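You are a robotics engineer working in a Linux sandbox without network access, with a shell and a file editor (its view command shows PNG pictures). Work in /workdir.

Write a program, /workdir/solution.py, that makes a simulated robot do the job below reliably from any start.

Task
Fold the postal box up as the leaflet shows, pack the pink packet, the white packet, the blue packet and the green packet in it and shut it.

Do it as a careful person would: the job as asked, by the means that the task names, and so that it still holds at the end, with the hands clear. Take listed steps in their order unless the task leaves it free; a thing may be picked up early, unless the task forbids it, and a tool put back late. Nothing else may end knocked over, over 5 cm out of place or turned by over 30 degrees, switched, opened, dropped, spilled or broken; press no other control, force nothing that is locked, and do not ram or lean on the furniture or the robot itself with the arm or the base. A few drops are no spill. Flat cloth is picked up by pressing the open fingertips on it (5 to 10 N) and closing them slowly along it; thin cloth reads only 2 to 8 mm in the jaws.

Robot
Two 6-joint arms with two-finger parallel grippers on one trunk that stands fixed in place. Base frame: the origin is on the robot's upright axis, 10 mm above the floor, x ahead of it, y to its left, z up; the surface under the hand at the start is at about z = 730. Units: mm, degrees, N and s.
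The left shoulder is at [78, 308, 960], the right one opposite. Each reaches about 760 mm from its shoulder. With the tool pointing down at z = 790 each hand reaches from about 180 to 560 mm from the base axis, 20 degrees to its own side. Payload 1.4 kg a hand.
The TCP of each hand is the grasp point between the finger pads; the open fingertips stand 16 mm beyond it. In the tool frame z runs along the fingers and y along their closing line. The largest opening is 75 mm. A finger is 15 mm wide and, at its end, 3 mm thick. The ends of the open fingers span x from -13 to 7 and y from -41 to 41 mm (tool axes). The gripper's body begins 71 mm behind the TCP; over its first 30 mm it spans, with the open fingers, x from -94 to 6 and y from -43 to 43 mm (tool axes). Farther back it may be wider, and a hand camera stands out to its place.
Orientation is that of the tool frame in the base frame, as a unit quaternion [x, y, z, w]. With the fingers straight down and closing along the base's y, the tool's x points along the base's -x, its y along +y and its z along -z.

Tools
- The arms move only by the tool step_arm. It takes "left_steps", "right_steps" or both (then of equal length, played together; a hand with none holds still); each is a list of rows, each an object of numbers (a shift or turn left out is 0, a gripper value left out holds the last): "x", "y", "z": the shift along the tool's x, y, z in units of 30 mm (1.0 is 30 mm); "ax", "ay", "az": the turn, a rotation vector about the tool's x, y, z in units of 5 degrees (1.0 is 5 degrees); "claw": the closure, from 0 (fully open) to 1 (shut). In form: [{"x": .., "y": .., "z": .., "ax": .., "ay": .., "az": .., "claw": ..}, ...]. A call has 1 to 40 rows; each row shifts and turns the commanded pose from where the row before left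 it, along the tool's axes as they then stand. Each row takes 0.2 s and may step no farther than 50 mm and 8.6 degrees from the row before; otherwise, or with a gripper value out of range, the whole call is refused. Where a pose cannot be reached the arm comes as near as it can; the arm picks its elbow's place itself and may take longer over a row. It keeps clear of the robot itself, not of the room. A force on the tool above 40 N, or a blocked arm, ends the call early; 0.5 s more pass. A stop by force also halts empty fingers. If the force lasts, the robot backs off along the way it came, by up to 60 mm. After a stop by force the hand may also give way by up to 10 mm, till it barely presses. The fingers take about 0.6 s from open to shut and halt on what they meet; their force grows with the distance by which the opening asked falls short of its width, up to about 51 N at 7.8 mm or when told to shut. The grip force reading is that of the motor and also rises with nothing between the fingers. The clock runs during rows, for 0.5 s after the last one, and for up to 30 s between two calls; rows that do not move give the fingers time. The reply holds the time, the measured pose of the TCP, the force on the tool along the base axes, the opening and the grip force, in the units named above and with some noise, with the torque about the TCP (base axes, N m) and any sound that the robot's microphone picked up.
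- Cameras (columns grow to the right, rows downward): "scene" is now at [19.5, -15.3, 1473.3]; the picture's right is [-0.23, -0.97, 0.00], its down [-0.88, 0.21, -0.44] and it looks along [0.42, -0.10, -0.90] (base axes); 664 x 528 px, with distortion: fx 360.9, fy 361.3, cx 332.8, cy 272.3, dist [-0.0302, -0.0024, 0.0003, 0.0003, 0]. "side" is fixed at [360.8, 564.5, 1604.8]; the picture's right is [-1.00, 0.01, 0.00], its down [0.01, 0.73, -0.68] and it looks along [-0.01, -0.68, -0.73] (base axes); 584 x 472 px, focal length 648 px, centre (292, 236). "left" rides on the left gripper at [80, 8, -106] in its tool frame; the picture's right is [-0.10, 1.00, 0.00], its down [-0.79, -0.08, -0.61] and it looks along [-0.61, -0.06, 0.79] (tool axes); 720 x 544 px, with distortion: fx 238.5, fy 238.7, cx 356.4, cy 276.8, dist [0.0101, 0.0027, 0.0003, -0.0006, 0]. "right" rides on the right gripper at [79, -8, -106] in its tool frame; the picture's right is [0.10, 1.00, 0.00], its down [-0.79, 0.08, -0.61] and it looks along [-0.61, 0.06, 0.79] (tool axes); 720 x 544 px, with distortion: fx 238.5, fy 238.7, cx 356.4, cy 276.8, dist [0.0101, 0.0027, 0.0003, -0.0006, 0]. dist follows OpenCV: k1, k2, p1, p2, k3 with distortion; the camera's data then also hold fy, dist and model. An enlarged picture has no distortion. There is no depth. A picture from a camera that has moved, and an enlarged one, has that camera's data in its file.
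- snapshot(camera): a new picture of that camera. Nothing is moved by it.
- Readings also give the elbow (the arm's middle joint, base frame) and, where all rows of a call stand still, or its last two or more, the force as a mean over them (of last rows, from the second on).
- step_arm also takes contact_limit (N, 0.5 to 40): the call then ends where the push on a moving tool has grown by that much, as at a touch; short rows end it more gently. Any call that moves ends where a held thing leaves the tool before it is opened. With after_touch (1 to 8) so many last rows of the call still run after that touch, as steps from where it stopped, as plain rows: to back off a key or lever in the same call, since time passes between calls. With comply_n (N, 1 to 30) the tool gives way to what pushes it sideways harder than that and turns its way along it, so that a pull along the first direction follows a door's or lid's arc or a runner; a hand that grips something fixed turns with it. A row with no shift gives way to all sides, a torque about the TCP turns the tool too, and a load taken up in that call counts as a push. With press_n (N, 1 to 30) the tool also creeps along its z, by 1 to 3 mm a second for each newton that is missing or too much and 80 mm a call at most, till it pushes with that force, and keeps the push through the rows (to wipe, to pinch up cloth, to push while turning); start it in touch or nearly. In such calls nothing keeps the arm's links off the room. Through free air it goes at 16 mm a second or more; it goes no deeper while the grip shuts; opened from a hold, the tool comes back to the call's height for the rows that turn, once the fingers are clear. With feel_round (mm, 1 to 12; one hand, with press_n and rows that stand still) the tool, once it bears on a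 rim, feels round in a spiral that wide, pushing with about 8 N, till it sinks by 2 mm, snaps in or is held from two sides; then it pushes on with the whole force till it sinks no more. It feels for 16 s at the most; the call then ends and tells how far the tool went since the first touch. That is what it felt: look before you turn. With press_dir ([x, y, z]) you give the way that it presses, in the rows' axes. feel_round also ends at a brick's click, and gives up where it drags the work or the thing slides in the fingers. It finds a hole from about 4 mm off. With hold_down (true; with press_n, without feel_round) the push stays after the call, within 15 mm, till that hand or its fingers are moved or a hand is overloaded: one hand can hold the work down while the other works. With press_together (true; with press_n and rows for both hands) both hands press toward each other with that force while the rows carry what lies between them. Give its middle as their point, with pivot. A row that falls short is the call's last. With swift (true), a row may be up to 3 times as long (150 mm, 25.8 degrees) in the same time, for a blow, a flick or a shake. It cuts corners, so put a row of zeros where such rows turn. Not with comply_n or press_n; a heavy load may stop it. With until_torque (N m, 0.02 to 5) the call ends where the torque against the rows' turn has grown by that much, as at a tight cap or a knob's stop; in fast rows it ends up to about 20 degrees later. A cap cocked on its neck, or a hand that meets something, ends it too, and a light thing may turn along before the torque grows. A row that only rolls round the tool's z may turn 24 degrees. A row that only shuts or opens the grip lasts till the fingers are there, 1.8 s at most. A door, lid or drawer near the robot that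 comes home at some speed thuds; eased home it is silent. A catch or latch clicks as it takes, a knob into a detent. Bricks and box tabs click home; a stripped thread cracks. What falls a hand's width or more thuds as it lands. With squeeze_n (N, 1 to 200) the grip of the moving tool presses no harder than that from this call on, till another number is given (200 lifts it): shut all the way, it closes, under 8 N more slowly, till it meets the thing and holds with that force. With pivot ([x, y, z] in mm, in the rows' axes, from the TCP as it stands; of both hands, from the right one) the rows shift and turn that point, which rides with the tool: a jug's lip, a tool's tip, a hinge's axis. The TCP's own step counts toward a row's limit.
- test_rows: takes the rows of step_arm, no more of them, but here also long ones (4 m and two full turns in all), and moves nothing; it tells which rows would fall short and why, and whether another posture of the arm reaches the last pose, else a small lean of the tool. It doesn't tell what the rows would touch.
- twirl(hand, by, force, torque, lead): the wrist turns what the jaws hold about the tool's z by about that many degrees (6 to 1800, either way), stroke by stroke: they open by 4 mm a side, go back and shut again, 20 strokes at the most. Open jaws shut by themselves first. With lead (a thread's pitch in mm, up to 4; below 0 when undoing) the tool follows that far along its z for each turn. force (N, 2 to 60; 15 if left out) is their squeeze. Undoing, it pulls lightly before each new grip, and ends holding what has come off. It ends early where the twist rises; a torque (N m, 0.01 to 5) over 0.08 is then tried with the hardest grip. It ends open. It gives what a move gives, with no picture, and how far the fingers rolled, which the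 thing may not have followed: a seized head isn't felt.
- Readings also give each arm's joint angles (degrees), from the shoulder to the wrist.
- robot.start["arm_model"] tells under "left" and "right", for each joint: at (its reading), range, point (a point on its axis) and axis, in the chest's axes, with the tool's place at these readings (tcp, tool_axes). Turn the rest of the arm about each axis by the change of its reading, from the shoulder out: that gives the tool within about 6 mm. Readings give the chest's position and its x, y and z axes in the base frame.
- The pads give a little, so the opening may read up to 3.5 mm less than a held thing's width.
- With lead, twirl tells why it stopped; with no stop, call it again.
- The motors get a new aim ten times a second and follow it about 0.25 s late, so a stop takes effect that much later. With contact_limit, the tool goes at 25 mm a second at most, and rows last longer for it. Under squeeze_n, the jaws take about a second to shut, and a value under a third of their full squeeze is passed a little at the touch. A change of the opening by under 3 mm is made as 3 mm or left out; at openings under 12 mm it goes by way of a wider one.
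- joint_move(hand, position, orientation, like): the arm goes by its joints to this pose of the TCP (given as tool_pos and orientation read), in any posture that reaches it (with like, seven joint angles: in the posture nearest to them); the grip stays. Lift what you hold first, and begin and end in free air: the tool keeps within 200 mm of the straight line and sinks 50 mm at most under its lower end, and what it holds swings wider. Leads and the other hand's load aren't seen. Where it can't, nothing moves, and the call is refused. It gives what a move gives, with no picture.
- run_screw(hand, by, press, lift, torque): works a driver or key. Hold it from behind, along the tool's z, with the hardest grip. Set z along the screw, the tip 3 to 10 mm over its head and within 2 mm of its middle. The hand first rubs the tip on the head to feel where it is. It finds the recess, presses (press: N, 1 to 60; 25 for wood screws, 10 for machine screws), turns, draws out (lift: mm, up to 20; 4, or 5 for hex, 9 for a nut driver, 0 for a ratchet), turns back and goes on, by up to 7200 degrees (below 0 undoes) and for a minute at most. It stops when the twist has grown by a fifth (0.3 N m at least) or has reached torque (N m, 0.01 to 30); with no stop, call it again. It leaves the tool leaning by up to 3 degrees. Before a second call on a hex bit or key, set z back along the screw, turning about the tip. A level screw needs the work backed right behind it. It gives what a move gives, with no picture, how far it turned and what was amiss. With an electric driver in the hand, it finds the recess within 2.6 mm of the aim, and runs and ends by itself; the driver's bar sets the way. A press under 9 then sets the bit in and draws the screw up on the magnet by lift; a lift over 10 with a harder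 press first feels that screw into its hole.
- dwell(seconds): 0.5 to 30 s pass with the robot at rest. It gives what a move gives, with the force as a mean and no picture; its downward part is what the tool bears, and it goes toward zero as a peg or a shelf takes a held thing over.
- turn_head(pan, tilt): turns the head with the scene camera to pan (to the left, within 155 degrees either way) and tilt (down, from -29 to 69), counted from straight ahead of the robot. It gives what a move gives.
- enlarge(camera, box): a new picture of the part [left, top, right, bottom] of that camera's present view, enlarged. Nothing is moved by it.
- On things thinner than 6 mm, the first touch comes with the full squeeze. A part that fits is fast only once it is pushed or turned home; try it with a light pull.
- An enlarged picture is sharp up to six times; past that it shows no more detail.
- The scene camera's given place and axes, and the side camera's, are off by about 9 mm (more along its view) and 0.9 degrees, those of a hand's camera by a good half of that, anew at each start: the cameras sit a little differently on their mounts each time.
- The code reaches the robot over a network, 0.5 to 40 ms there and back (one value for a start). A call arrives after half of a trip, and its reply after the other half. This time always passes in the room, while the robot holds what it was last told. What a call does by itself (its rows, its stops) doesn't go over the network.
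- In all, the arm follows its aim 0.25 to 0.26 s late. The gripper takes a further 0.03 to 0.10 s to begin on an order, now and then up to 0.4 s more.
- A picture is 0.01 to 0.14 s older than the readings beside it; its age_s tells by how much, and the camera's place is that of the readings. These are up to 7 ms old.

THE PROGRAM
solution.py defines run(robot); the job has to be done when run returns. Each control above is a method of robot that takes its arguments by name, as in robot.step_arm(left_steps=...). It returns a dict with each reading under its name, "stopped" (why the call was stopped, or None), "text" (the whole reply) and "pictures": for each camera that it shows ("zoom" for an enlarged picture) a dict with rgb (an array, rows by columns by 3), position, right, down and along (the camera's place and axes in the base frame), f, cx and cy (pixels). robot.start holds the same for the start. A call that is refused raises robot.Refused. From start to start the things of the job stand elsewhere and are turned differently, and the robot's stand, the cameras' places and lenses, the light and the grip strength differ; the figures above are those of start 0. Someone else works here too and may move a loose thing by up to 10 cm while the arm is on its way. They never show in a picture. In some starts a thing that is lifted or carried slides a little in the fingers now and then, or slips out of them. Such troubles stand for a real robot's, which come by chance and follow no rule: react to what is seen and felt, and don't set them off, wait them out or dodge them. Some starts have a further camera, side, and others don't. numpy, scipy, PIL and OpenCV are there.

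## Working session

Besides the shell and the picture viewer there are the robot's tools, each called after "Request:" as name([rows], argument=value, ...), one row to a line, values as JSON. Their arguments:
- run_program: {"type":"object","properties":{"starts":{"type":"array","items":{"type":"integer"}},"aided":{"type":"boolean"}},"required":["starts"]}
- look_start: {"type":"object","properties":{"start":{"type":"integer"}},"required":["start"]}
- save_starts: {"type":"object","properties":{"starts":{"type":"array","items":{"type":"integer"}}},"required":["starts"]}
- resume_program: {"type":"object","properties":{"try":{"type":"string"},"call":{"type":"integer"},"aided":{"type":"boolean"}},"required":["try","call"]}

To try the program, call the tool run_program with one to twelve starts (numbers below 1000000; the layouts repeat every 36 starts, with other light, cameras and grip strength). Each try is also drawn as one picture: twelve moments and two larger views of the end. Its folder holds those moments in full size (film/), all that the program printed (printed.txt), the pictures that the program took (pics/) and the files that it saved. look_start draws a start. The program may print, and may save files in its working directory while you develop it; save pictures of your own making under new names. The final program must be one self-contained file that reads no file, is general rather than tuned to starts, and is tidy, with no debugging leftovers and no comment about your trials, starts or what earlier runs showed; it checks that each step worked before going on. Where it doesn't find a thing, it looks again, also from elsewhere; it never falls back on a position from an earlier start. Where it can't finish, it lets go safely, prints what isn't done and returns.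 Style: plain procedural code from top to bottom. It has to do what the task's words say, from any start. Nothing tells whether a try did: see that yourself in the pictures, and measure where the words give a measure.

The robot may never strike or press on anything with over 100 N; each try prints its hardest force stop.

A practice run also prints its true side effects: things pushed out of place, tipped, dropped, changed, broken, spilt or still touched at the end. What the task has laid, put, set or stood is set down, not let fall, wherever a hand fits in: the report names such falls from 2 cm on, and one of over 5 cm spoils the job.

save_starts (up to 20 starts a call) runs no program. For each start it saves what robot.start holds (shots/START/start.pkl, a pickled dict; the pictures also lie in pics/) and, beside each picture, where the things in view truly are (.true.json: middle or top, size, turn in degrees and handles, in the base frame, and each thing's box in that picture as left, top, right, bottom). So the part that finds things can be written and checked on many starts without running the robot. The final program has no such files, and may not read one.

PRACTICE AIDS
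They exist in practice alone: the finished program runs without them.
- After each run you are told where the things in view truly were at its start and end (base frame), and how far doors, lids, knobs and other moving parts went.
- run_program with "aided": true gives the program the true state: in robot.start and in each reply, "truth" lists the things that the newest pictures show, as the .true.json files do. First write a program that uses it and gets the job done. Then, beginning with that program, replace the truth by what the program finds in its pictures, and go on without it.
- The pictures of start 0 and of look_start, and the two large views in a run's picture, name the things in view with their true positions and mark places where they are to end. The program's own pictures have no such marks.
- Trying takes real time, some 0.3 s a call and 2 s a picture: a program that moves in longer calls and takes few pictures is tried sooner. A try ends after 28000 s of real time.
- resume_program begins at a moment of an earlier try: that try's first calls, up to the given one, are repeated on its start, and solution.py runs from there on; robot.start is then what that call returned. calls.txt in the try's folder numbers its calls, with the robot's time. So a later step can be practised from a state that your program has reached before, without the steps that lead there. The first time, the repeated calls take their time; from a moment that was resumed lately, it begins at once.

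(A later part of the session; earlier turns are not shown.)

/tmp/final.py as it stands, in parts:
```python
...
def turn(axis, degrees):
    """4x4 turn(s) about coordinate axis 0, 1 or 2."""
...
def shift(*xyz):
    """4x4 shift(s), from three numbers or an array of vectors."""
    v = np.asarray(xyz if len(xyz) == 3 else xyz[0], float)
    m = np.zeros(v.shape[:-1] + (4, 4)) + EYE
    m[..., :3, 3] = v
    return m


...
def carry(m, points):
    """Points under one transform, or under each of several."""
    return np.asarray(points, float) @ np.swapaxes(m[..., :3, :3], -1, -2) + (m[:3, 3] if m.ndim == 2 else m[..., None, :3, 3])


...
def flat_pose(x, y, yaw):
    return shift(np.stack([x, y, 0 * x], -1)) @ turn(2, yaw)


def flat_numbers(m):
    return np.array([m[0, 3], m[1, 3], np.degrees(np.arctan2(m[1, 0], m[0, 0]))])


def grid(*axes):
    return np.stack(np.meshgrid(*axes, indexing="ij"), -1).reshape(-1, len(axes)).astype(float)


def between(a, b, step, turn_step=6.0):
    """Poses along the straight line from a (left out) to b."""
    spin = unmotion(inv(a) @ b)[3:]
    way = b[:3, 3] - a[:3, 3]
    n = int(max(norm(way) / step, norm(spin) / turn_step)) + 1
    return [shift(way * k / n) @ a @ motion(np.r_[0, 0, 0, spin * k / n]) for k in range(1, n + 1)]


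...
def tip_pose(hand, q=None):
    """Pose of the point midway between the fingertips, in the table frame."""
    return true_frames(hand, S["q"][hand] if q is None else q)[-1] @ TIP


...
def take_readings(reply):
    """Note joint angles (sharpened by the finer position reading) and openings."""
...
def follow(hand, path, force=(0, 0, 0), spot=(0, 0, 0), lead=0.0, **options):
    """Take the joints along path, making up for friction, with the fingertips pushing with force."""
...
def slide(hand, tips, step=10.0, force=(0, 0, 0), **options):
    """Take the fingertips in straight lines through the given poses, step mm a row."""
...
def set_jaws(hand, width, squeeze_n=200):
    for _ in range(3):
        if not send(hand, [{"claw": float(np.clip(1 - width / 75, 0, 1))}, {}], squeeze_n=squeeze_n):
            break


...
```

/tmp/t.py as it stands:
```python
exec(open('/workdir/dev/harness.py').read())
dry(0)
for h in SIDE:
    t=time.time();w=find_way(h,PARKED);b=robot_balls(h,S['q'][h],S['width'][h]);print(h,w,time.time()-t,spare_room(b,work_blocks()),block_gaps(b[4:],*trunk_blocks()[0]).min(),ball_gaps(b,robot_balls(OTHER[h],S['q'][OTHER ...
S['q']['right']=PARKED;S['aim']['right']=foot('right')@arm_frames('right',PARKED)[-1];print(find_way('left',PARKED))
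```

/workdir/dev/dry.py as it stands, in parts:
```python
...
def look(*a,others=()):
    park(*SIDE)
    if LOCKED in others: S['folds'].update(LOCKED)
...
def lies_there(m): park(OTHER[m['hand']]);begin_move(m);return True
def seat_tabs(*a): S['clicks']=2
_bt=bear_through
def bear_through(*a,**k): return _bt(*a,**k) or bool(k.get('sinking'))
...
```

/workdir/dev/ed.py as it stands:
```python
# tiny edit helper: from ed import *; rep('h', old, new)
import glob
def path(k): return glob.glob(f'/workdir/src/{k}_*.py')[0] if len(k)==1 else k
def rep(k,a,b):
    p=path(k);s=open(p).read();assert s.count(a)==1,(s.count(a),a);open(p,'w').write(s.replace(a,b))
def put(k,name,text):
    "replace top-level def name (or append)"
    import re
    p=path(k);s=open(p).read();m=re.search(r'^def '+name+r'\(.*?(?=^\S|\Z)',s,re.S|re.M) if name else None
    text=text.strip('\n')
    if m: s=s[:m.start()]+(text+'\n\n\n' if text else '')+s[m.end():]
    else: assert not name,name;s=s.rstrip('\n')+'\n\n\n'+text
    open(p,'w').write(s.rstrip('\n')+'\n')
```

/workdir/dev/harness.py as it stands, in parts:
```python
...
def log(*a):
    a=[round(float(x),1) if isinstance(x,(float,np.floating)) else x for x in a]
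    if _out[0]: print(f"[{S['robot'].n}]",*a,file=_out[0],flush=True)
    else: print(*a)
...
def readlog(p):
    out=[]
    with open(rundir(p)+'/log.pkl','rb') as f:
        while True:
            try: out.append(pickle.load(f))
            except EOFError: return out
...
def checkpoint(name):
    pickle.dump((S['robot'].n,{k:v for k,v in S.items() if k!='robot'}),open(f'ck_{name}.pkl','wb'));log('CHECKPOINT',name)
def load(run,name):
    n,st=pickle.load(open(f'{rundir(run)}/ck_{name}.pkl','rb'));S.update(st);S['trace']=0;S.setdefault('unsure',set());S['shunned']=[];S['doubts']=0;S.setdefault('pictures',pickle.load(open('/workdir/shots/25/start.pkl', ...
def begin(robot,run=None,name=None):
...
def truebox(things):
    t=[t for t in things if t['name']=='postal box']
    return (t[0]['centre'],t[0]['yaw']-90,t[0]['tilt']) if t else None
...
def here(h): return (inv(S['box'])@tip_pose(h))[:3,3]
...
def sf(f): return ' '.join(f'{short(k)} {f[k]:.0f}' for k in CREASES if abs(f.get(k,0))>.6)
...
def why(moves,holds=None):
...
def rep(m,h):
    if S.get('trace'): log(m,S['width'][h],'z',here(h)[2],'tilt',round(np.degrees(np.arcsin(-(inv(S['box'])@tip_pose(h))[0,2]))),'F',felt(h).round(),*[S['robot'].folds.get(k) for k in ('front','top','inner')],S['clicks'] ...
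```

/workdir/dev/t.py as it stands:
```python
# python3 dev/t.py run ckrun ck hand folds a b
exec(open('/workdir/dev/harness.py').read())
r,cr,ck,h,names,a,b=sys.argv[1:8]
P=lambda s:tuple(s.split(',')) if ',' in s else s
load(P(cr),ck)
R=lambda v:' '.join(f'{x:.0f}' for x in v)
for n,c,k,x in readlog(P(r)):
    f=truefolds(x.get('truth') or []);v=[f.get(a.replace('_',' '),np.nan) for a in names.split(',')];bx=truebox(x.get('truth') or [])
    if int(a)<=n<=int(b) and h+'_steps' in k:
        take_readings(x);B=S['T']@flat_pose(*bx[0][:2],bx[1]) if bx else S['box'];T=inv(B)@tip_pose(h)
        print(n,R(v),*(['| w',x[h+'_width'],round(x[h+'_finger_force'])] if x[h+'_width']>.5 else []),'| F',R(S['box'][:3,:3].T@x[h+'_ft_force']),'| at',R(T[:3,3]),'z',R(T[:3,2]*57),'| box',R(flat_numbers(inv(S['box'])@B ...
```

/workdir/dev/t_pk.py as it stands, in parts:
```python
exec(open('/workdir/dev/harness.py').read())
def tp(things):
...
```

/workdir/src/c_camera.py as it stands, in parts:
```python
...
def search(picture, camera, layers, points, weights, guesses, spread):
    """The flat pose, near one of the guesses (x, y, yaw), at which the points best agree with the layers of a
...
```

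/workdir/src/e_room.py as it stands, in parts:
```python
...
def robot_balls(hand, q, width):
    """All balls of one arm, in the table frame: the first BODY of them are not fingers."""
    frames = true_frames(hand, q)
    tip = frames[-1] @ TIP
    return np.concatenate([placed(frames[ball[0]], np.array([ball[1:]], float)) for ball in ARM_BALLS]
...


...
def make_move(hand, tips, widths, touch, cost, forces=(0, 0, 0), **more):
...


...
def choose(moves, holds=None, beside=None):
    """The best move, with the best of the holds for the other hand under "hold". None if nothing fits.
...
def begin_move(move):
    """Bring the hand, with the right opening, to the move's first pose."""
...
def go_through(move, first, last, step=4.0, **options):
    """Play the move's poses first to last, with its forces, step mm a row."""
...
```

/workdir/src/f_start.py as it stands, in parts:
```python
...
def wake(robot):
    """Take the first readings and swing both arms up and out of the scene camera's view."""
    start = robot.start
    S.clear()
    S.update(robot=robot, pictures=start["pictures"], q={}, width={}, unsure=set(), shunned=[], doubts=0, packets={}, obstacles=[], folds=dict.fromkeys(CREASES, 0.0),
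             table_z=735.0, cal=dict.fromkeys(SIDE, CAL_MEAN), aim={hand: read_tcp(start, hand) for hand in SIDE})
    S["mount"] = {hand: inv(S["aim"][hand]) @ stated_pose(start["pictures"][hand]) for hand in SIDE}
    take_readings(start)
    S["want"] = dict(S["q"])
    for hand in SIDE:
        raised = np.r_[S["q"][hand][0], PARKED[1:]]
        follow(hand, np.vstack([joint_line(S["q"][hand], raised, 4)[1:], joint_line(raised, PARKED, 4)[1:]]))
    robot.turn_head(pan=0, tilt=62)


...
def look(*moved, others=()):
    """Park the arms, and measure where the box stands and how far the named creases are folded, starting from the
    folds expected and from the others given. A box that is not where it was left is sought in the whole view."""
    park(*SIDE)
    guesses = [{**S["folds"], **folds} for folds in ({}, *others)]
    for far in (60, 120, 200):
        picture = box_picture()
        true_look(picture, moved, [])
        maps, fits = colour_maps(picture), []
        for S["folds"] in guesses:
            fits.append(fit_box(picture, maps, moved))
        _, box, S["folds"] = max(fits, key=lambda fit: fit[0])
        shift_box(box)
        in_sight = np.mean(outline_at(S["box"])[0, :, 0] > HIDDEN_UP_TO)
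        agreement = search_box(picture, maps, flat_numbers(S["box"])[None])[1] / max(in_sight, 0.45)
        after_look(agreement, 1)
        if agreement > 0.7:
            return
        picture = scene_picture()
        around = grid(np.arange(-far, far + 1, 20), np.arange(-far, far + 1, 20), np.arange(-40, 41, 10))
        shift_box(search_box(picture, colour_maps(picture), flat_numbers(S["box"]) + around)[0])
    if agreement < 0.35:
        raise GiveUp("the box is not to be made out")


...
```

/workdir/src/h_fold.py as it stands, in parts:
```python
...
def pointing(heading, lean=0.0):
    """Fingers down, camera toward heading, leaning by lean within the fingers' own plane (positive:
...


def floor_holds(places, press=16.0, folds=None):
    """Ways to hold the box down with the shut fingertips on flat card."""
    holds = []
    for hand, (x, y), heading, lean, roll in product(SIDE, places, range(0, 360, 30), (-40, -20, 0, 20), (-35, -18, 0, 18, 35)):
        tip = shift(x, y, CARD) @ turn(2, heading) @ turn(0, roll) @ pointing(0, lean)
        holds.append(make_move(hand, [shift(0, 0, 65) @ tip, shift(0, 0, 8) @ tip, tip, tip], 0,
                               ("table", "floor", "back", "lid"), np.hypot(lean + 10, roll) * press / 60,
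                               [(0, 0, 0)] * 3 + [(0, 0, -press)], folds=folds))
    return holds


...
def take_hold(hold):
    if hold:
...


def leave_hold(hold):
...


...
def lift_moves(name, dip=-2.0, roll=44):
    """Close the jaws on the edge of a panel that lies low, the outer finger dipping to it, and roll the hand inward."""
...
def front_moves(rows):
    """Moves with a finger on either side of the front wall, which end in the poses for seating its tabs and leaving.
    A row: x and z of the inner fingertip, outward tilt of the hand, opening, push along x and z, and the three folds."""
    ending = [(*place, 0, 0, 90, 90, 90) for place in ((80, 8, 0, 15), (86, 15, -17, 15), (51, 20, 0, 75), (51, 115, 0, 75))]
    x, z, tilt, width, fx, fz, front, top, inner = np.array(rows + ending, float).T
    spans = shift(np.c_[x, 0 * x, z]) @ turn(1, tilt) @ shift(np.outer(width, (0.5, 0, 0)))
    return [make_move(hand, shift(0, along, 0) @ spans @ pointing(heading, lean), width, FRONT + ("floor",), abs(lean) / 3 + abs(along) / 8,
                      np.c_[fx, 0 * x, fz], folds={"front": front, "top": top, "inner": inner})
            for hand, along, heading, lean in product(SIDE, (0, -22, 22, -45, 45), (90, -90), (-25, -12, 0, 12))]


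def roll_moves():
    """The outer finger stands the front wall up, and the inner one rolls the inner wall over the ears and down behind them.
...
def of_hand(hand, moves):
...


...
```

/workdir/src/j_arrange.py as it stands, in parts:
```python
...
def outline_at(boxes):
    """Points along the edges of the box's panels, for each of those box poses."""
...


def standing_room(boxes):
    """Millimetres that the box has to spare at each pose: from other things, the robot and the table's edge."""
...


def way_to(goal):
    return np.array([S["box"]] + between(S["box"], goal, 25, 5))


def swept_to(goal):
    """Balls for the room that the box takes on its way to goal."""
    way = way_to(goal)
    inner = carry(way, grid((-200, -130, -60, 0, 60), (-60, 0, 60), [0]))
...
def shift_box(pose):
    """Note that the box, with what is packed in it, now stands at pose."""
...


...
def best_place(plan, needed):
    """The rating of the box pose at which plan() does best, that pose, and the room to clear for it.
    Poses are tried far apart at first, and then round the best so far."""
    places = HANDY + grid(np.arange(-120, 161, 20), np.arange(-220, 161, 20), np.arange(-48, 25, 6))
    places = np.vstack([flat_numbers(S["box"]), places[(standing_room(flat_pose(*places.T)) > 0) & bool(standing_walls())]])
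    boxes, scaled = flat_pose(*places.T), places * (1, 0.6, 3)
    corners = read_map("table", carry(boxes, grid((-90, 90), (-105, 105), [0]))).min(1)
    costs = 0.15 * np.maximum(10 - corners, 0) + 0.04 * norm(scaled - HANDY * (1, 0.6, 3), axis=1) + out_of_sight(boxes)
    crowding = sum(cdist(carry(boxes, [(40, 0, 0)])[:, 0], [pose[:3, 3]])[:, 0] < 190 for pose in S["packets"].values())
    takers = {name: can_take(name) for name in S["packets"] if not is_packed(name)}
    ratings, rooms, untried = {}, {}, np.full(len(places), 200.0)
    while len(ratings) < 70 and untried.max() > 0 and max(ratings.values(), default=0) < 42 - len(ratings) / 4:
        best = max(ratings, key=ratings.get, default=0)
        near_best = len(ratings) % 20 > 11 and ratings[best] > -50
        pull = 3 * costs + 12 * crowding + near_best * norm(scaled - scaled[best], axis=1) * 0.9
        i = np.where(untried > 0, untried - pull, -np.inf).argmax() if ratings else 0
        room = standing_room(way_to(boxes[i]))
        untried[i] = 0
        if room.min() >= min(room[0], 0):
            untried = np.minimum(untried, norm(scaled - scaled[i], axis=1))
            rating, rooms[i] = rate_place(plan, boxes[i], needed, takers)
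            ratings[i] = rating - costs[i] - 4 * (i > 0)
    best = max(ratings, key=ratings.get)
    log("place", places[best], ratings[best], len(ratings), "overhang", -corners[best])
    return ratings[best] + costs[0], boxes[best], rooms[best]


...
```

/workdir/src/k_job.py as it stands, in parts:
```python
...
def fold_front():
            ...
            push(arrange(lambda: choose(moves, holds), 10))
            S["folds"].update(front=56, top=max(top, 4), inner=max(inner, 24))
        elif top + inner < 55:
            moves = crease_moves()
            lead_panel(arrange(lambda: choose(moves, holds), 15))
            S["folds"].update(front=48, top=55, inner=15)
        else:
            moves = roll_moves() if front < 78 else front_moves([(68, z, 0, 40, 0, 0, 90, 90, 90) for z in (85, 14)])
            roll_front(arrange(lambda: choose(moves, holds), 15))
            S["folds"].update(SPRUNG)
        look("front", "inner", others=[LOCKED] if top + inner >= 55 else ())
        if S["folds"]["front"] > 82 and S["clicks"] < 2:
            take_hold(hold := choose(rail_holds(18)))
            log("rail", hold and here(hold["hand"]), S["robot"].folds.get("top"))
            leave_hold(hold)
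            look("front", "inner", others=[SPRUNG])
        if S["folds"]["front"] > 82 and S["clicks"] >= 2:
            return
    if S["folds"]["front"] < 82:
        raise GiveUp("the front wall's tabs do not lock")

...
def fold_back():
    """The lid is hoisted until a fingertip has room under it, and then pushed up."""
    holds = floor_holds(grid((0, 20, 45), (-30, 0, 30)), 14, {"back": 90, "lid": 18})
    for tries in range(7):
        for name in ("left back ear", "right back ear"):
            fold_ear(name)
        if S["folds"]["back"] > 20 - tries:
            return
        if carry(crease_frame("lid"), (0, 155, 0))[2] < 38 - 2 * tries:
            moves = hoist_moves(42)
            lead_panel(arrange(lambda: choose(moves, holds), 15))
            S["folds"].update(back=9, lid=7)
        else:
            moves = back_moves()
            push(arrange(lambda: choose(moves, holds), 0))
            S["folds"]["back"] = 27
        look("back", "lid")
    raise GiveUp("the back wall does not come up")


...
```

```bash
cd /workdir; python3 dev/t.py 108,110 108,110 s11 right back,lid,left_back_ear,right_back_ear,left_wing,right_wing 1089 1119; dev/s 108 110 950 1030;  dev/s 108 116 1200 1380 | cut -c1-600
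```

```text
1094 6 nan 80 80 nan nan | F -0 -3 3 | at -506 109 313 z -7 -10 -56 | box -1 -0 2 0 
1095 nan 32 nan nan nan 91 | F -1 -2 1 | at -306 10 144 z 44 -1 -37 | box -1 -0 2 0 
1096 nan 32 nan nan 92 91 | F -1 1 2 | at -287 9 104 z 44 -1 -37 | box -1 -0 2 0 
1097 nan 34 nan nan 92 91 | F -3 -5 -1 | at -263 8 105 z 44 -1 -37 | box -1 -0 2 0 
1099 nan 45 nan nan 92 91 | F -3 -3 -3 | at -234 7 144 z 44 -2 -36 | box -1 -0 2 0 
1101 nan 53 nan nan 92 91 | F -1 1 -4 | at -208 4 168 z 44 -2 -36 | box -1 -0 2 0 
1103 nan 63 nan nan 92 91 | F -2 3 -2 | at -173 4 187 z 44 -2 -37 | box -1 -0 2 0 
1105 nan 76 nan nan 92 91 | F -1 -4 1 | at -133 2 191 z 44 -2 -36 | box -1 -0 2 0 
1107 nan 91 nan nan 92 91 | F -2 1 4 | at -92 3 182 z 44 -2 -36 | box -1 -0 2 0 
1108 nan 98 nan nan 102 102 | F -2 1 3 | at -57 1 171 z 45 -1 -35 | box -1 -0 2 0 
1109 nan 113 nan nan 106 106 | F 1 -1 5 | at -51 1 157 z 44 -2 -36 | box -1 -0 2 0 
1110 nan 121 nan nan 106 106 | F -0 3 5 | at -42 -1 146 z 44 -2 -36 | box -1 -0 2 0 
1111 nan 127 nan nan 106 106 | F 3 -2 9 | at -33 -1 136 z 45 -2 -35 | box -1 -0 2 0 
1112 nan 127 nan nan 106 106 | F 1 1 5 | at 15 -1 105 z 42 -1 -38 | box -52 3 2 0 
1113 nan 127 nan nan 106 106 | F 1 -0 4 | at 19 -0 102 z 42 -1 -38 | box -55 3 2 0 
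1116 nan 103 140 nan 102 101 | F -0 2 -3 | at -2 -4 164 z 44 -1 -37 | box -44 1 1 0 
1118 nan 63 nan nan 92 91 | F 1 -2 -1 | at -466 99 318 z -7 -10 -56 | box -44 1 1 0 
108_start110 LW 85; nipR59 LW 94; <6@972 1758s>
 place[450 -10 78] 37 tow RS 89; leadR42 back 8 lid 8; pushR14 back 21/5 lid 15/32 LW 100/92; <7@1030 1884s>

108_start116 STOPPED@1210 stopped in row 4 right hand: the arm was blocked; the commanded pose is now the measured o flap 59/54 LW 12; liftR54 flap 59/54 LW 24; liftR55 flap 59/54 LW 30/36; liftR55 flap 59/54 LW 57; nipR56 flap 59/54 LW 91; <6@1289 2433s>
 leadR40 back 8 lid 8 flap 59/54; pushR0 front 95/90 back 18/6 lid 18/32 flap 60/54 RBE 69/80 LBE 75/81 LW 96/90; pushR40 front 94/90 back 18/6 lid 18/32 flap 60/54 RBE 77 LBE 77/81 LW 96/90; <7@1361 2565s>
 there pink [-1 -0 0]  grip pink left 34 43 way 31 77 put pink 43 [2 1 -1]  there white [0 -0 -0]  grip white right 20 42 way 67 170
```

```bash
cd /workdir; python3 dev/t.py 108,135 108,135 s0 right left_front_ear,left_side 381 400; python3 dev/t.py 108,117 108,117 s4 left front,top,inner 452 480; cd dev; cat > q_.py <<'EOF'
from t_pk import *
def drawmap(*sets):
    im=np.zeros((120,180,3),np.uint8);im[S['table']>0]=(60,90,60);im[S['clear']<5]=(200,200,200)
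    for pts,col in ((outline_at(S['box'])[0],(160,110,60)),(np.array([p[:3,3] for p in S['packets'].values()]),(255,0,0)),*sets):
        i=np.clip(np.rint((pts[:,:2]-MAP[0,0,:2])/10).astype(int),0,(119,179));im[i[:,0],i[:,1]]=col
    cv2.imwrite('/tmp/a.png',cv2.resize(im[::-1,::-1,::-1],None,fx=3,fy=3,interpolation=0))
load((108,114),'end');print(flat_numbers(S['box']),sf(S['folds']),standing_room(S['box'][None]))
why(lift_moves('flap',-1.6))
places = HANDY + grid(np.arange(-120, 161, 20), np.arange(-220, 161, 20), np.arange(-48, 25, 6));places=places[standing_room(flat_pose(*places.T))>0]
print(len(places),np.mean([standing_room(way_to(flat_pose(*p))).min()>=min(0,standing_room(S['box'][None])[0]) for p in places[::10]]))
drawmap((flat_pose(*places.T)[:,:3,3],(0,0,255)))
EOF
python3 q_.py; sed -n 2,6p q_.py >> t_pk.py
```

```text
385 nan 80 | F 0 -0 -2 | at -318 -132 310 z 3 -12 -56 | box 1 2 0 0 
386 -0 80 | F 1 -1 -1 | at 123 -134 81 z 18 0 -54 | box 1 1 0 0 
387 -0 80 | F -8 3 1 | at 124 -135 27 z 17 0 -54 | box 1 1 0 0 
388 2 80 | F 13 -7 -2 | at 128 -122 25 z 17 0 -54 | box 1 0 0 0 
389 13 96 | F 8 -7 -1 | at 128 -102 29 z 17 -0 -54 | box 1 0 0 0 
390 14 101 | F 7 -7 -1 | at 128 -96 29 z 18 -1 -54 | box 1 0 0 0 
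391 14 106 | F 7 -8 -1 | at 128 -92 32 z 19 -2 -54 | box 1 1 0 1 
392 15 108 | F 8 -8 -2 | at 126 -90 39 z 19 -3 -54 | box 1 2 1 1 
393 14 117 | F 9 -8 -0 | at 118 -82 46 z 20 -3 -53 | box 1 2 1 1 
394 0 80 | F -1 2 -4 | at 56 -79 101 z 17 -0 -54 | box 1 2 0 0 
398 nan 80 | F 1 -1 1 | at -316 -133 312 z 3 -12 -56 | box 1 2 0 0 
452 48 1 20 | F -1 0 -2 | at 99 1 143 z -32 0 -47 | box -0 4 -0 0 
455 48 1 20 | F 4 -4 4 | at 434 258 301 z 11 -7 -55 | box -0 4 -0 0 
462 48 1 nan | w 44.5 0 | F 2 -1 2 | at 426 262 300 z 11 -7 -56 | box 6 1 -0 0 
463 48 1 20 | w 44.5 0 | F 1 -0 2 | at 139 -8 96 z -19 -12 -52 | box 6 1 -0 0 
464 48 1 20 | w 44.5 0 | F 0 6 1 | at 117 -21 36 z -19 -11 -52 | box 6 1 -0 0 
465 48 1 20 | w 44.5 0 | F 1 1 -2 | at 120 -25 36 z -19 -12 -52 | box 6 1 -0 0 
466 48 1 20 | w 44.5 0 | F 1 3 -1 | at 116 -23 37 z -20 -12 -52 | box 6 1 -0 0 
467 64 3 4 | w 2.8 33 | F 1 1 2 | at 109 -23 40 z -21 -11 -52 | box 6 1 -0 0 
469 69 7 4 | w 3.0 35 | F -2 -3 7 | at 110 -23 41 z -12 -11 -55 | box 6 1 -0 0 
470 70 13 8 | w 4.0 34 | F -3 6 17 | at 110 -23 40 z -2 -11 -56 | box 6 1 -0 0 
471 96 17 9 | w 4.8 33 | F 2 8 -2 | at 89 -22 48 z 27 -12 -49 | box 6 1 -0 1 
472 76 6 18 | w 43.8 0 | F 3 6 -0 | at 99 -25 53 z 30 -13 -47 | box 6 1 -0 0 
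473 51 5 18 | w 43.8 0 | F 0 -0 -2 | at 72 -9 94 z 31 -12 -46 | box 6 1 -0 0 
476 51 5 nan | w 43.8 0 | F 1 -2 1 | at 427 259 301 z 11 -7 -55 | box 6 1 -0 0 
479 nan nan nan | w 51.8 0 | F 2 -2 1 | at 426 260 300 z 11 -7 -55 | box 6 1 -0 0 
480 51 5 18 | w 51.8 0 | F 2 3 1 | at -6 109 75 z -5 2 -57 | box 6 1 -0 0 
[ 398.4 -150.2   54. ] front 90 top 78 inner 102 RS 89 RFE 90 RBE 79 LS 89 LFE 90 LBE 81 [-3.9]
why left reach 0 top [] room 0 best [] {} holds None
why right reach 17 top 30 room 0 best [] {'plate': 13, 'leaflet': 4} holds None
1146 0.3826086956521739
```

```bash
cd /workdir/dev; tail -3 ../runs/108_start114/o.txt | head -1; cat > q_.py <<'EOF'
from t_pk import *
load((108,114),'end')
places = HANDY + grid(np.arange(-120, 161, 20), np.arange(-220, 161, 20), np.arange(-48, 25, 6));places=places[standing_room(flat_pose(*places.T))>0]
r0=standing_room(S['box'][None])[0]
w=np.array([standing_room(way_to(flat_pose(*p))).min() for p in places]);ms=lift_moves('flap',-1.6);B=S['box'];out=[]
for p,x in list(zip(places,w))[::8]:
    S['box']=flat_pose(*p);m=choose(ms)
    if m: out.append((*p,round(m['score']),round(x)))
print(len(out),np.array(out,int)[::3].tolist());S['box']=B
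drawmap((flat_pose(*places.T)[:,:3,3],(0,0,255)),(flat_pose(*places[w>=r0].T)[:,:3,3],(0,255,255)))
EOF
python3 q_.py
cat > t_hold.py <<'EOF'
from t_pk import *
rows=[]
for d in sorted(glob.glob(f'/workdir/runs/{sys.argv[1]}')):
    r=tuple(d.split('/')[-1].split('_start'));load(r,'cal');H=[];B=None
    for n,c,k,x in readlog(r):
        bx=truebox(x.get('truth') or [])
        if 'left_tool_pos' in x and n>90:
            h=[a[:-6] for a in k if a.endswith('_steps')]
            if h: take_readings(x);H.append((n,h[0],len(k[h[0]+'_steps']),tip_pose(h[0])[:3,3],S['width'][h[0]],x[h[0]+'_ft_force'][2],bx and S['T']@flat_pose(*bx[0][:2],bx[1])))
    for a,b,c,e in zip(H,H[1:],H[2:],H[3:]):
        if a[1]==b[1]==c[1]!=e[1] and c[4]<1 and b[3][2]<12 and a[3][2]<25 and c[2]==3 and c[3][2]<8 and all(v[6] is not None for v in (a,b,c)):
            p=carry(inv(c[6]),c[3]);rows.append(np.r_[int(r[1]),c[0],a[3][2],b[3][2],c[3][2],(b[3]-a[3])[:2],(c[3]-b[3])[:2],(carry(b[6],p)-carry(a[6],p))[:2],(carry(c[6],p)-carry(b[6],p))[:2]])
rows=np.array(rows);print(len(rows));print(rows[(norm(rows[:,-4:],axis=1)>2.4)|(norm(rows[:,7:9],axis=1)>4)].round().astype(int))
EOF
python3 t_hold.py '108*'
```

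```text
[622] place [ 398.4 -150.2   54. ] -104.0 70 overhang -100.0
77 [[310, -190, 72, 25, -4], [310, 70, 84, 52, -8], [330, 90, 72, 15, -4], [350, 30, 72, 50, -8], [350, 110, 84, 57, -18], [370, 130, 72, -21, -8], [390, 110, 72, 19, -8], [410, 90, 66, 0, -18], [410, 170, 102, 56, -18], [430, 90, 60, -25, -8], [450, -10, 54, 31, -18], [450, 90, 60, 2, -18], [470, 50, 48, -7, -8], [470, 110, 72, 51, -18], [470, 170, 54, 23, -8], [490, 30, 48, -8, -18], [510, -70, 30, -1, -18], [510, 110, 66, 38, -18], [510, 170, 72, 52, -18], [530, 110, 48, 27, -18], [530, 170, 66, 54, -18], [550, 110, 30, 31, -18], [550, 170, 60, 56, -18], [570, 110, 48, 56, -18], [590, 30, 36, 47, -18], [590, 150, 48, 58, -18]]
83
[[110 312  14   8   5   1  -1  -4   1   0   0   0   0]
 [110 331  15  10   4   1  -2  -2   3   0   0   0   0]
 [116 576   9   7   3   4   3  -4  -1   1   1   0   1]
 [116 602  13   9   4   5   2  -4  -2   0   0   0   0]
 [116 740  12   9   5   3   2  -5  -1   1   0   0   0]
 [116 806  12   8   5   4   3  -3  -2   0   0   0   0]
 [116 869  13   9   5   4   2  -4  -3   0   0   0   0]
 [117 461  11  10   3   4   4  -7  -2   3   5   0   0]
 [117 491  11  10   6   4   2  -5   0   2   2   0   0]
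 [117 533  10   9   4   2   2  -5   0   2   2   0   0]
 [117 600  11  10   4   5   3  -5   0   3   2   0   0]
 [117 666  11  10   5   4   1  -5   1   1   1   0   0]
 [117 726  12  11   6   4   3  -6   0   2   2   0   0]
 [117 791  12  11   6   3   2  -4  -1   2   2   0   0]
 [117 860  11  10   5   4   3  -5  -1   2   2   0   0]
 [117 926  12  10   5   4   3  -5   1   1   2   0   0]
 [121 557  10   8   4   1   0  -4  -3   0   0   0   0]
 [122 593   9   7   4   3   1  -2  -4   0   0   0   0]]
```

View /tmp/a.png

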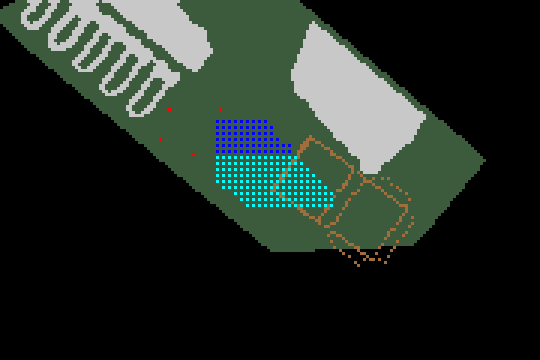

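```bash
cd /workdir; for s in 110 112 114 116 121 122; do a=$(grep "DONE 4" runs/108_start$s/o.txt | grep -o '^.[0-9]*' | tr -d '['); b=$(grep "DONE 5" runs/108_start$s/o.txt | grep -o '^.[0-9]*' | tr -d '['); dev/s 108 $s $a $b | tr '\n' ' ' | sed 's/.*push[LR][-0-9]* front/front/; s/ [LR]FE [0-9\/]*//g; s/there[^]]*]//g; s/put[^]]*]//g;s/aside[^]]*][^]]*]//g' | cut -c1-900; echo; done
```

```text
front 45 top 11/1 inner 19/24; place[430 -110 48] 24 tow  LS 84; leadL31 front 34 inner 27/22;  RS 81; place[430 -30 72] 32  27 faint right blue 55   grip blue right 27 45 way 63 100  tow  RS 81; rollL45 seat 14 4 77 heard: click click seat 13 4 79 front 90 inner 102; <5@684 1319s>  liftR58 

front 47 top 4/8 inner 20/12;  RS 81; leadL28 front 35 top 48/53 inner 24/11; front 29/34 top 48/53 inner 24/11 LS 83; rollL31 heard: click click seat 14 2 79 front 89 inner 102; <5@622 1157s>  place[470 -110 60] 42 

front 49 inner 17; leadL28 front 41/45 inner 21/15; rollL35 seat 15 4 74 seat 15 3 76 seat 14 4 77 seat 13 3 79 front 90 inner 102; heard: click click rail [88 2 51] 80 front 90 inner 102/98; <5@622 1234s>  place[398 -150 54] -104 GIVEUP@622 the arms find no room for the next step 

front 47 inner 19; leadL22 front 37 top 44/48 inner 17; rollL44 seat 13 1 66 seat 13 1 68 seat 14 2 69 seat 14 1 68 front 50 top 59/44 inner 51/66; rollL29 seat 15 2 68 seat 13 2 68 seat 14 2 68 seat 15 2 69 front 49 top 60/45 inner 53/68; place[370 -90 72] 39 tow  RS 82; rollL47 seat 14 1 68 seat 13 1 69 seat 13 1 69 seat 14 1 66 front 50 top 58/44 inner 50/66; rollL49 STOPPED@829 stopped in row 7 left hand: the force on the tool passed its limit at 42 N the readings ar seat 15 5 68 seat 15 1 68 seat 14 1 69 seat 13 1 69 front 51 top 59/45 inner 51/67; rollL43 seat 15 1 69 STOPPED@898 stopped in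 row 6 right hand: the force on the tool passed its limit at 52 N the readings a seat 14 1 71 seat 13 1 71 seat 13 1 71 front 90 top 78/72 inner 102/107; heard: click click rail [86 3 49] 81 front 90 inner 102/98; <5@938 1875s>  liftR35 

front 46 top 10/1 inner 19/29; leadL26 front 33 inner 29/22; front 27/31 inner 29/22 RS 80; rollL30 seat 14 2 76 STOPPED@646 out of reach approached as far as the arm can: row 1 row 1: the arm cant take that pose fr heard: click click seat 14 2 79 front 90 inner 102; <5@664 1346s>  place[410 10 72] 36 

front 48 inner 19; leadL23 front 37 inner 23/15; rollL19 seat 14 4 73 seat 13 4 78 heard: click click seat 13 4 79 front 90 inner 102; <5@656 1225s>  liftR58 
```

```bash
cd /workdir/dev; cp -r ../src src_108; cat > e_.py <<'EOF'
from ed import *
# curved tows
put('j','way_to','''
def way_to(goal):
    """Box poses from here to goal: along the straight line, or bowed to one side where that lacks room."""
    line = np.array([S["box"]] + between(S["box"], goal, 25, 5))
    bulge = np.outer(np.sin(np.linspace(0, np.pi, len(line))), (0, 1, 0))
    return max((line @ shift(bow * bulge) for bow in (0, 25, -25, 50)), key=lambda way: min(standing_room(way[1:]).min(), 0))
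''')
rep('j','''        if room.min() >= min(room[0], 0):''','''        if (squeeze := max(min(room[0], 0) - room.min(), 0)) < 11:''')
rep('j','rating - costs[i] - 4 * (i > 0)','rating - costs[i] - 2 * squeeze - 4 * (i > 0)')
# holds
rep('h','''        tip = shift(x, y, CARD) @ turn(2, heading)''','''        tip = shift(x, y, CARD + 6) @ turn(2, heading)''')
rep('h','''[shift(0, 0, 65) @ tip, shift(0, 0, 8) @ tip, tip, tip], 0,
                               ("table", "floor", "back", "lid"), np.hypot(lean + 10, roll) * press / 60,
                               [(0, 0, 0)] * 3 + [(0, 0, -press)]''','''[shift(0, 0, 59) @ tip, shift(0, 0, 8) @ tip, tip, tip], 0,
                               ("table", "floor", "back", "lid"), np.hypot(lean + 10, roll) * press / 60,
                               [(0, 0, 0)] * 3 + [(0, 0, -press - 2)]''')
rep('h','''    """Ways to hold the box down with the shut fingertips on flat card."""''','''    """Ways to hold the box down with the shut fingertips on flat card. The push itself closes the last gap, so as not to drag it."""''')
# seating
rep('h','''which end in the poses for seating its tabs and leaving.''','''which end in the poses for clamping it and leaving.''')
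rep('h','((80, 8, 0, 15), (86, 15, -17, 15), (51, 20, 0, 75), (51, 115, 0, 75))','((80.5, 14, 0, 15), (51, 20, 0, 75), (51, 115, 0, 75))')
put('h','seat_tabs','')
put('h','rail_holds','')
put('h','roll_front','''
def rail_holds():
    """Ways to press on the doubled wall's top, with the shut fingertips across it."""
    tips = [(shift(86.5, y, 53) @ turn(0, roll) @ pointing(heading), abs(y) / 20 + abs(roll) / 3 + 8 * abs(np.sin(np.radians(heading))))
            for y, heading, roll in product(range(-84, 85, 21), (0, 180, 35, 145, -35, -145), (0, -15, 15, -30, 30))]
    return [make_move(hand, shift(np.outer((40, 8, 0, 0), (0, 0, 1))) @ tip, 0, FRONT, cost, [(0, 0, 0)] * 3 + [(0, 0, -16)])
            for hand, (tip, cost) in product(SIDE, tips)]


def seat_tabs(move):
    """The jaws keep the doubled wall together while the other hand comes over and presses on its top."""
    hand, other = move["hand"], OTHER[move["hand"]]
    go_through(move["hold"], 3, 3)
    set_jaws(hand, 20)
    slide(hand, S["box"] @ move["tips"][-3], 4, jaws=15)
    set_jaws(hand, 0, squeeze_n=S.get("sq", 14))
    rep("clamp",hand)
    S["folds"].update(LOCKED)
    if press := choose(of_hand(other, rail_holds()), beside=robot_balls(hand, move["path"][-3:], 75)):
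        log("rail", press["score"], press["tips"][2][1, 3])
        slide(hand, tip_pose(hand))
        leave_hold(move["hold"])
        move["hold"] = press
        take_hold(press)
        rep("rail",hand)
        for force in (20, 24, 28, 32):
            if S["clicks"] >= 2 or not follow(other, [S["want"][other]], (0, 0, -force)):
                break
            rep(force,hand)
        log("seat", force, S["width"][hand], here(other), S["robot"].folds.get("top"))
    else: log("NORAIL")


def roll_front(move):
    """The hand leaves wide open, or the inner wall could wedge on its finger."""
    hand, last = move["hand"], len(move["tips"]) - 4
    log("roll", hand, move["score"], move["tips"][-1][1, 3])
    take_hold(move["hold"])
    begin_move(move)
    down = go_through(move, 1, 1, 10)
    if down and last > 1:
        S["clicks"] = 0
        if down := bear_through(move, 2, 6) and bear_through(move, 7, last - 3, sinking=31):
            bear_through({**move, "lead": 0.0}, last - 2, last)
    if down and S["clicks"] < 2:
        S["move"] = move; checkpoint(S["robot"].n); del S["move"]
        seat_tabs(move)
    slide(hand, tip_pose(hand))
    go_through(move["hold"], 3, 3)
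    set_jaws(hand, 75)
    slide(hand, S["box"] @ move["tips"][-1 - down:], 8)
    leave_hold(move["hold"])
''')
rep('k','choose(rail_holds(18))','choose(rail_holds())')
# looks start from the last seen folds too
rep('f','''    guesses = [{**S["folds"], **folds} for folds in ({}, *others)]
''','''    guesses = [S["folds"]]
    for folds in ({**S["folds"], **some} for some in (*others, S["seen"])):
        if all(max(abs(folds[name] - guess[name]) for name in folds) > 15 for guess in guesses):
            guesses.append(folds)
''')
rep('f','''starting from the
    folds expected and from the others given. A box that is not where it was left is sought in the whole view."""''','''starting from the
    folds expected, those last seen and any others given. A box that is not where it was left is sought in the whole view."""''')
rep('f','''        shift_box(box)
''','''        S["seen"] = dict(S["folds"])
        shift_box(box)
''')
rep('f','doubts=0, packets','doubts=0, seen={}, packets')
rep('harness.py',"S['doubts']=0;","S['doubts']=0;S.setdefault('seen',dict(S['folds']));")
rep('k','''        look("back", "lid")
''','''        look("back", "lid", others=[{"back": 5, "lid": 30}])
''')
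EOF
python3 e_.py; cat > q_.py <<'EOF'
from t_pk import *
import re
for d in sorted(glob.glob('/workdir/runs/108*')+glob.glob('/workdir/runs/103*')):
    r=tuple(d.split('/')[-1].split('_start'));o=open(d+'/o.txt').read();m=re.search(r'\[(\d+)\] roll',o)
    if not m or not os.path.exists(f'{d}/ck_{m[1]}.pkl'): continue
    load(r,m[1]);mv=choose(roll_moves(),floor_holds(grid((-55, -25), (-40, 0, 40)), 18))
    if not mv: print(r,'none');continue
    h=mv['hand'];S['folds'].update(LOCKED)
    p=choose(of_hand(OTHER[h], rail_holds()), beside=robot_balls(h, mv["path"][-3:], 75))
    print(r,m[1],flat_numbers(S['box']).round(),h,round(mv['score']),mv['tips'][-3][1,[0,2,3]],p and (round(p['score']),round(p['spare']),p['tips'][2][1,[0,2,3]]))
EOF
python3 q_.py
```

```text
('103', '57') 733 [430. -69. 101.] left 52 [ 1. -0. -1.] None
('103', '60') 657 [390. -65.  54.] left 44 [ 0.9 -0.4 -5.4] None
('103', '72') 653 [ 340. -145.   53.] left 50 [ 1.  -0.2 -5.9] None
('103', '76') 610 [ 391. -179.   61.] left 42 [ 0.9 -0.4 39.6] (19, 14, array([  0.6,   0.3, -84.6]))
('108', '110') 630 [427. -34.  71.] left 50 [ 1.  -0.2 -5.9] None
('108', '112') 576 [ 389. -166.   56.] left 43 [ 0.9 -0.4 39.6] (23, 13, array([  0.6,   0.3, -84.6]))
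('108', '114') 547 [ 394. -147.   54.] left 43 [ 0.9 -0.4 39.6] None
('108', '116') 598 [411. -47.  67.] left 50 [ 1.  -0.2 -5.9] None
('108', '117') 487 [407.  13.  76.] left 50 [ 1. -0. 21.] None
('108', '121') 614 [ 395. -151.   43.] left 43 [ 0.9 -0.4 39.6] None
('108', '122') 589 [409. -47.  72.] left 49 [ 1.  -0.2 -5.9] None
```

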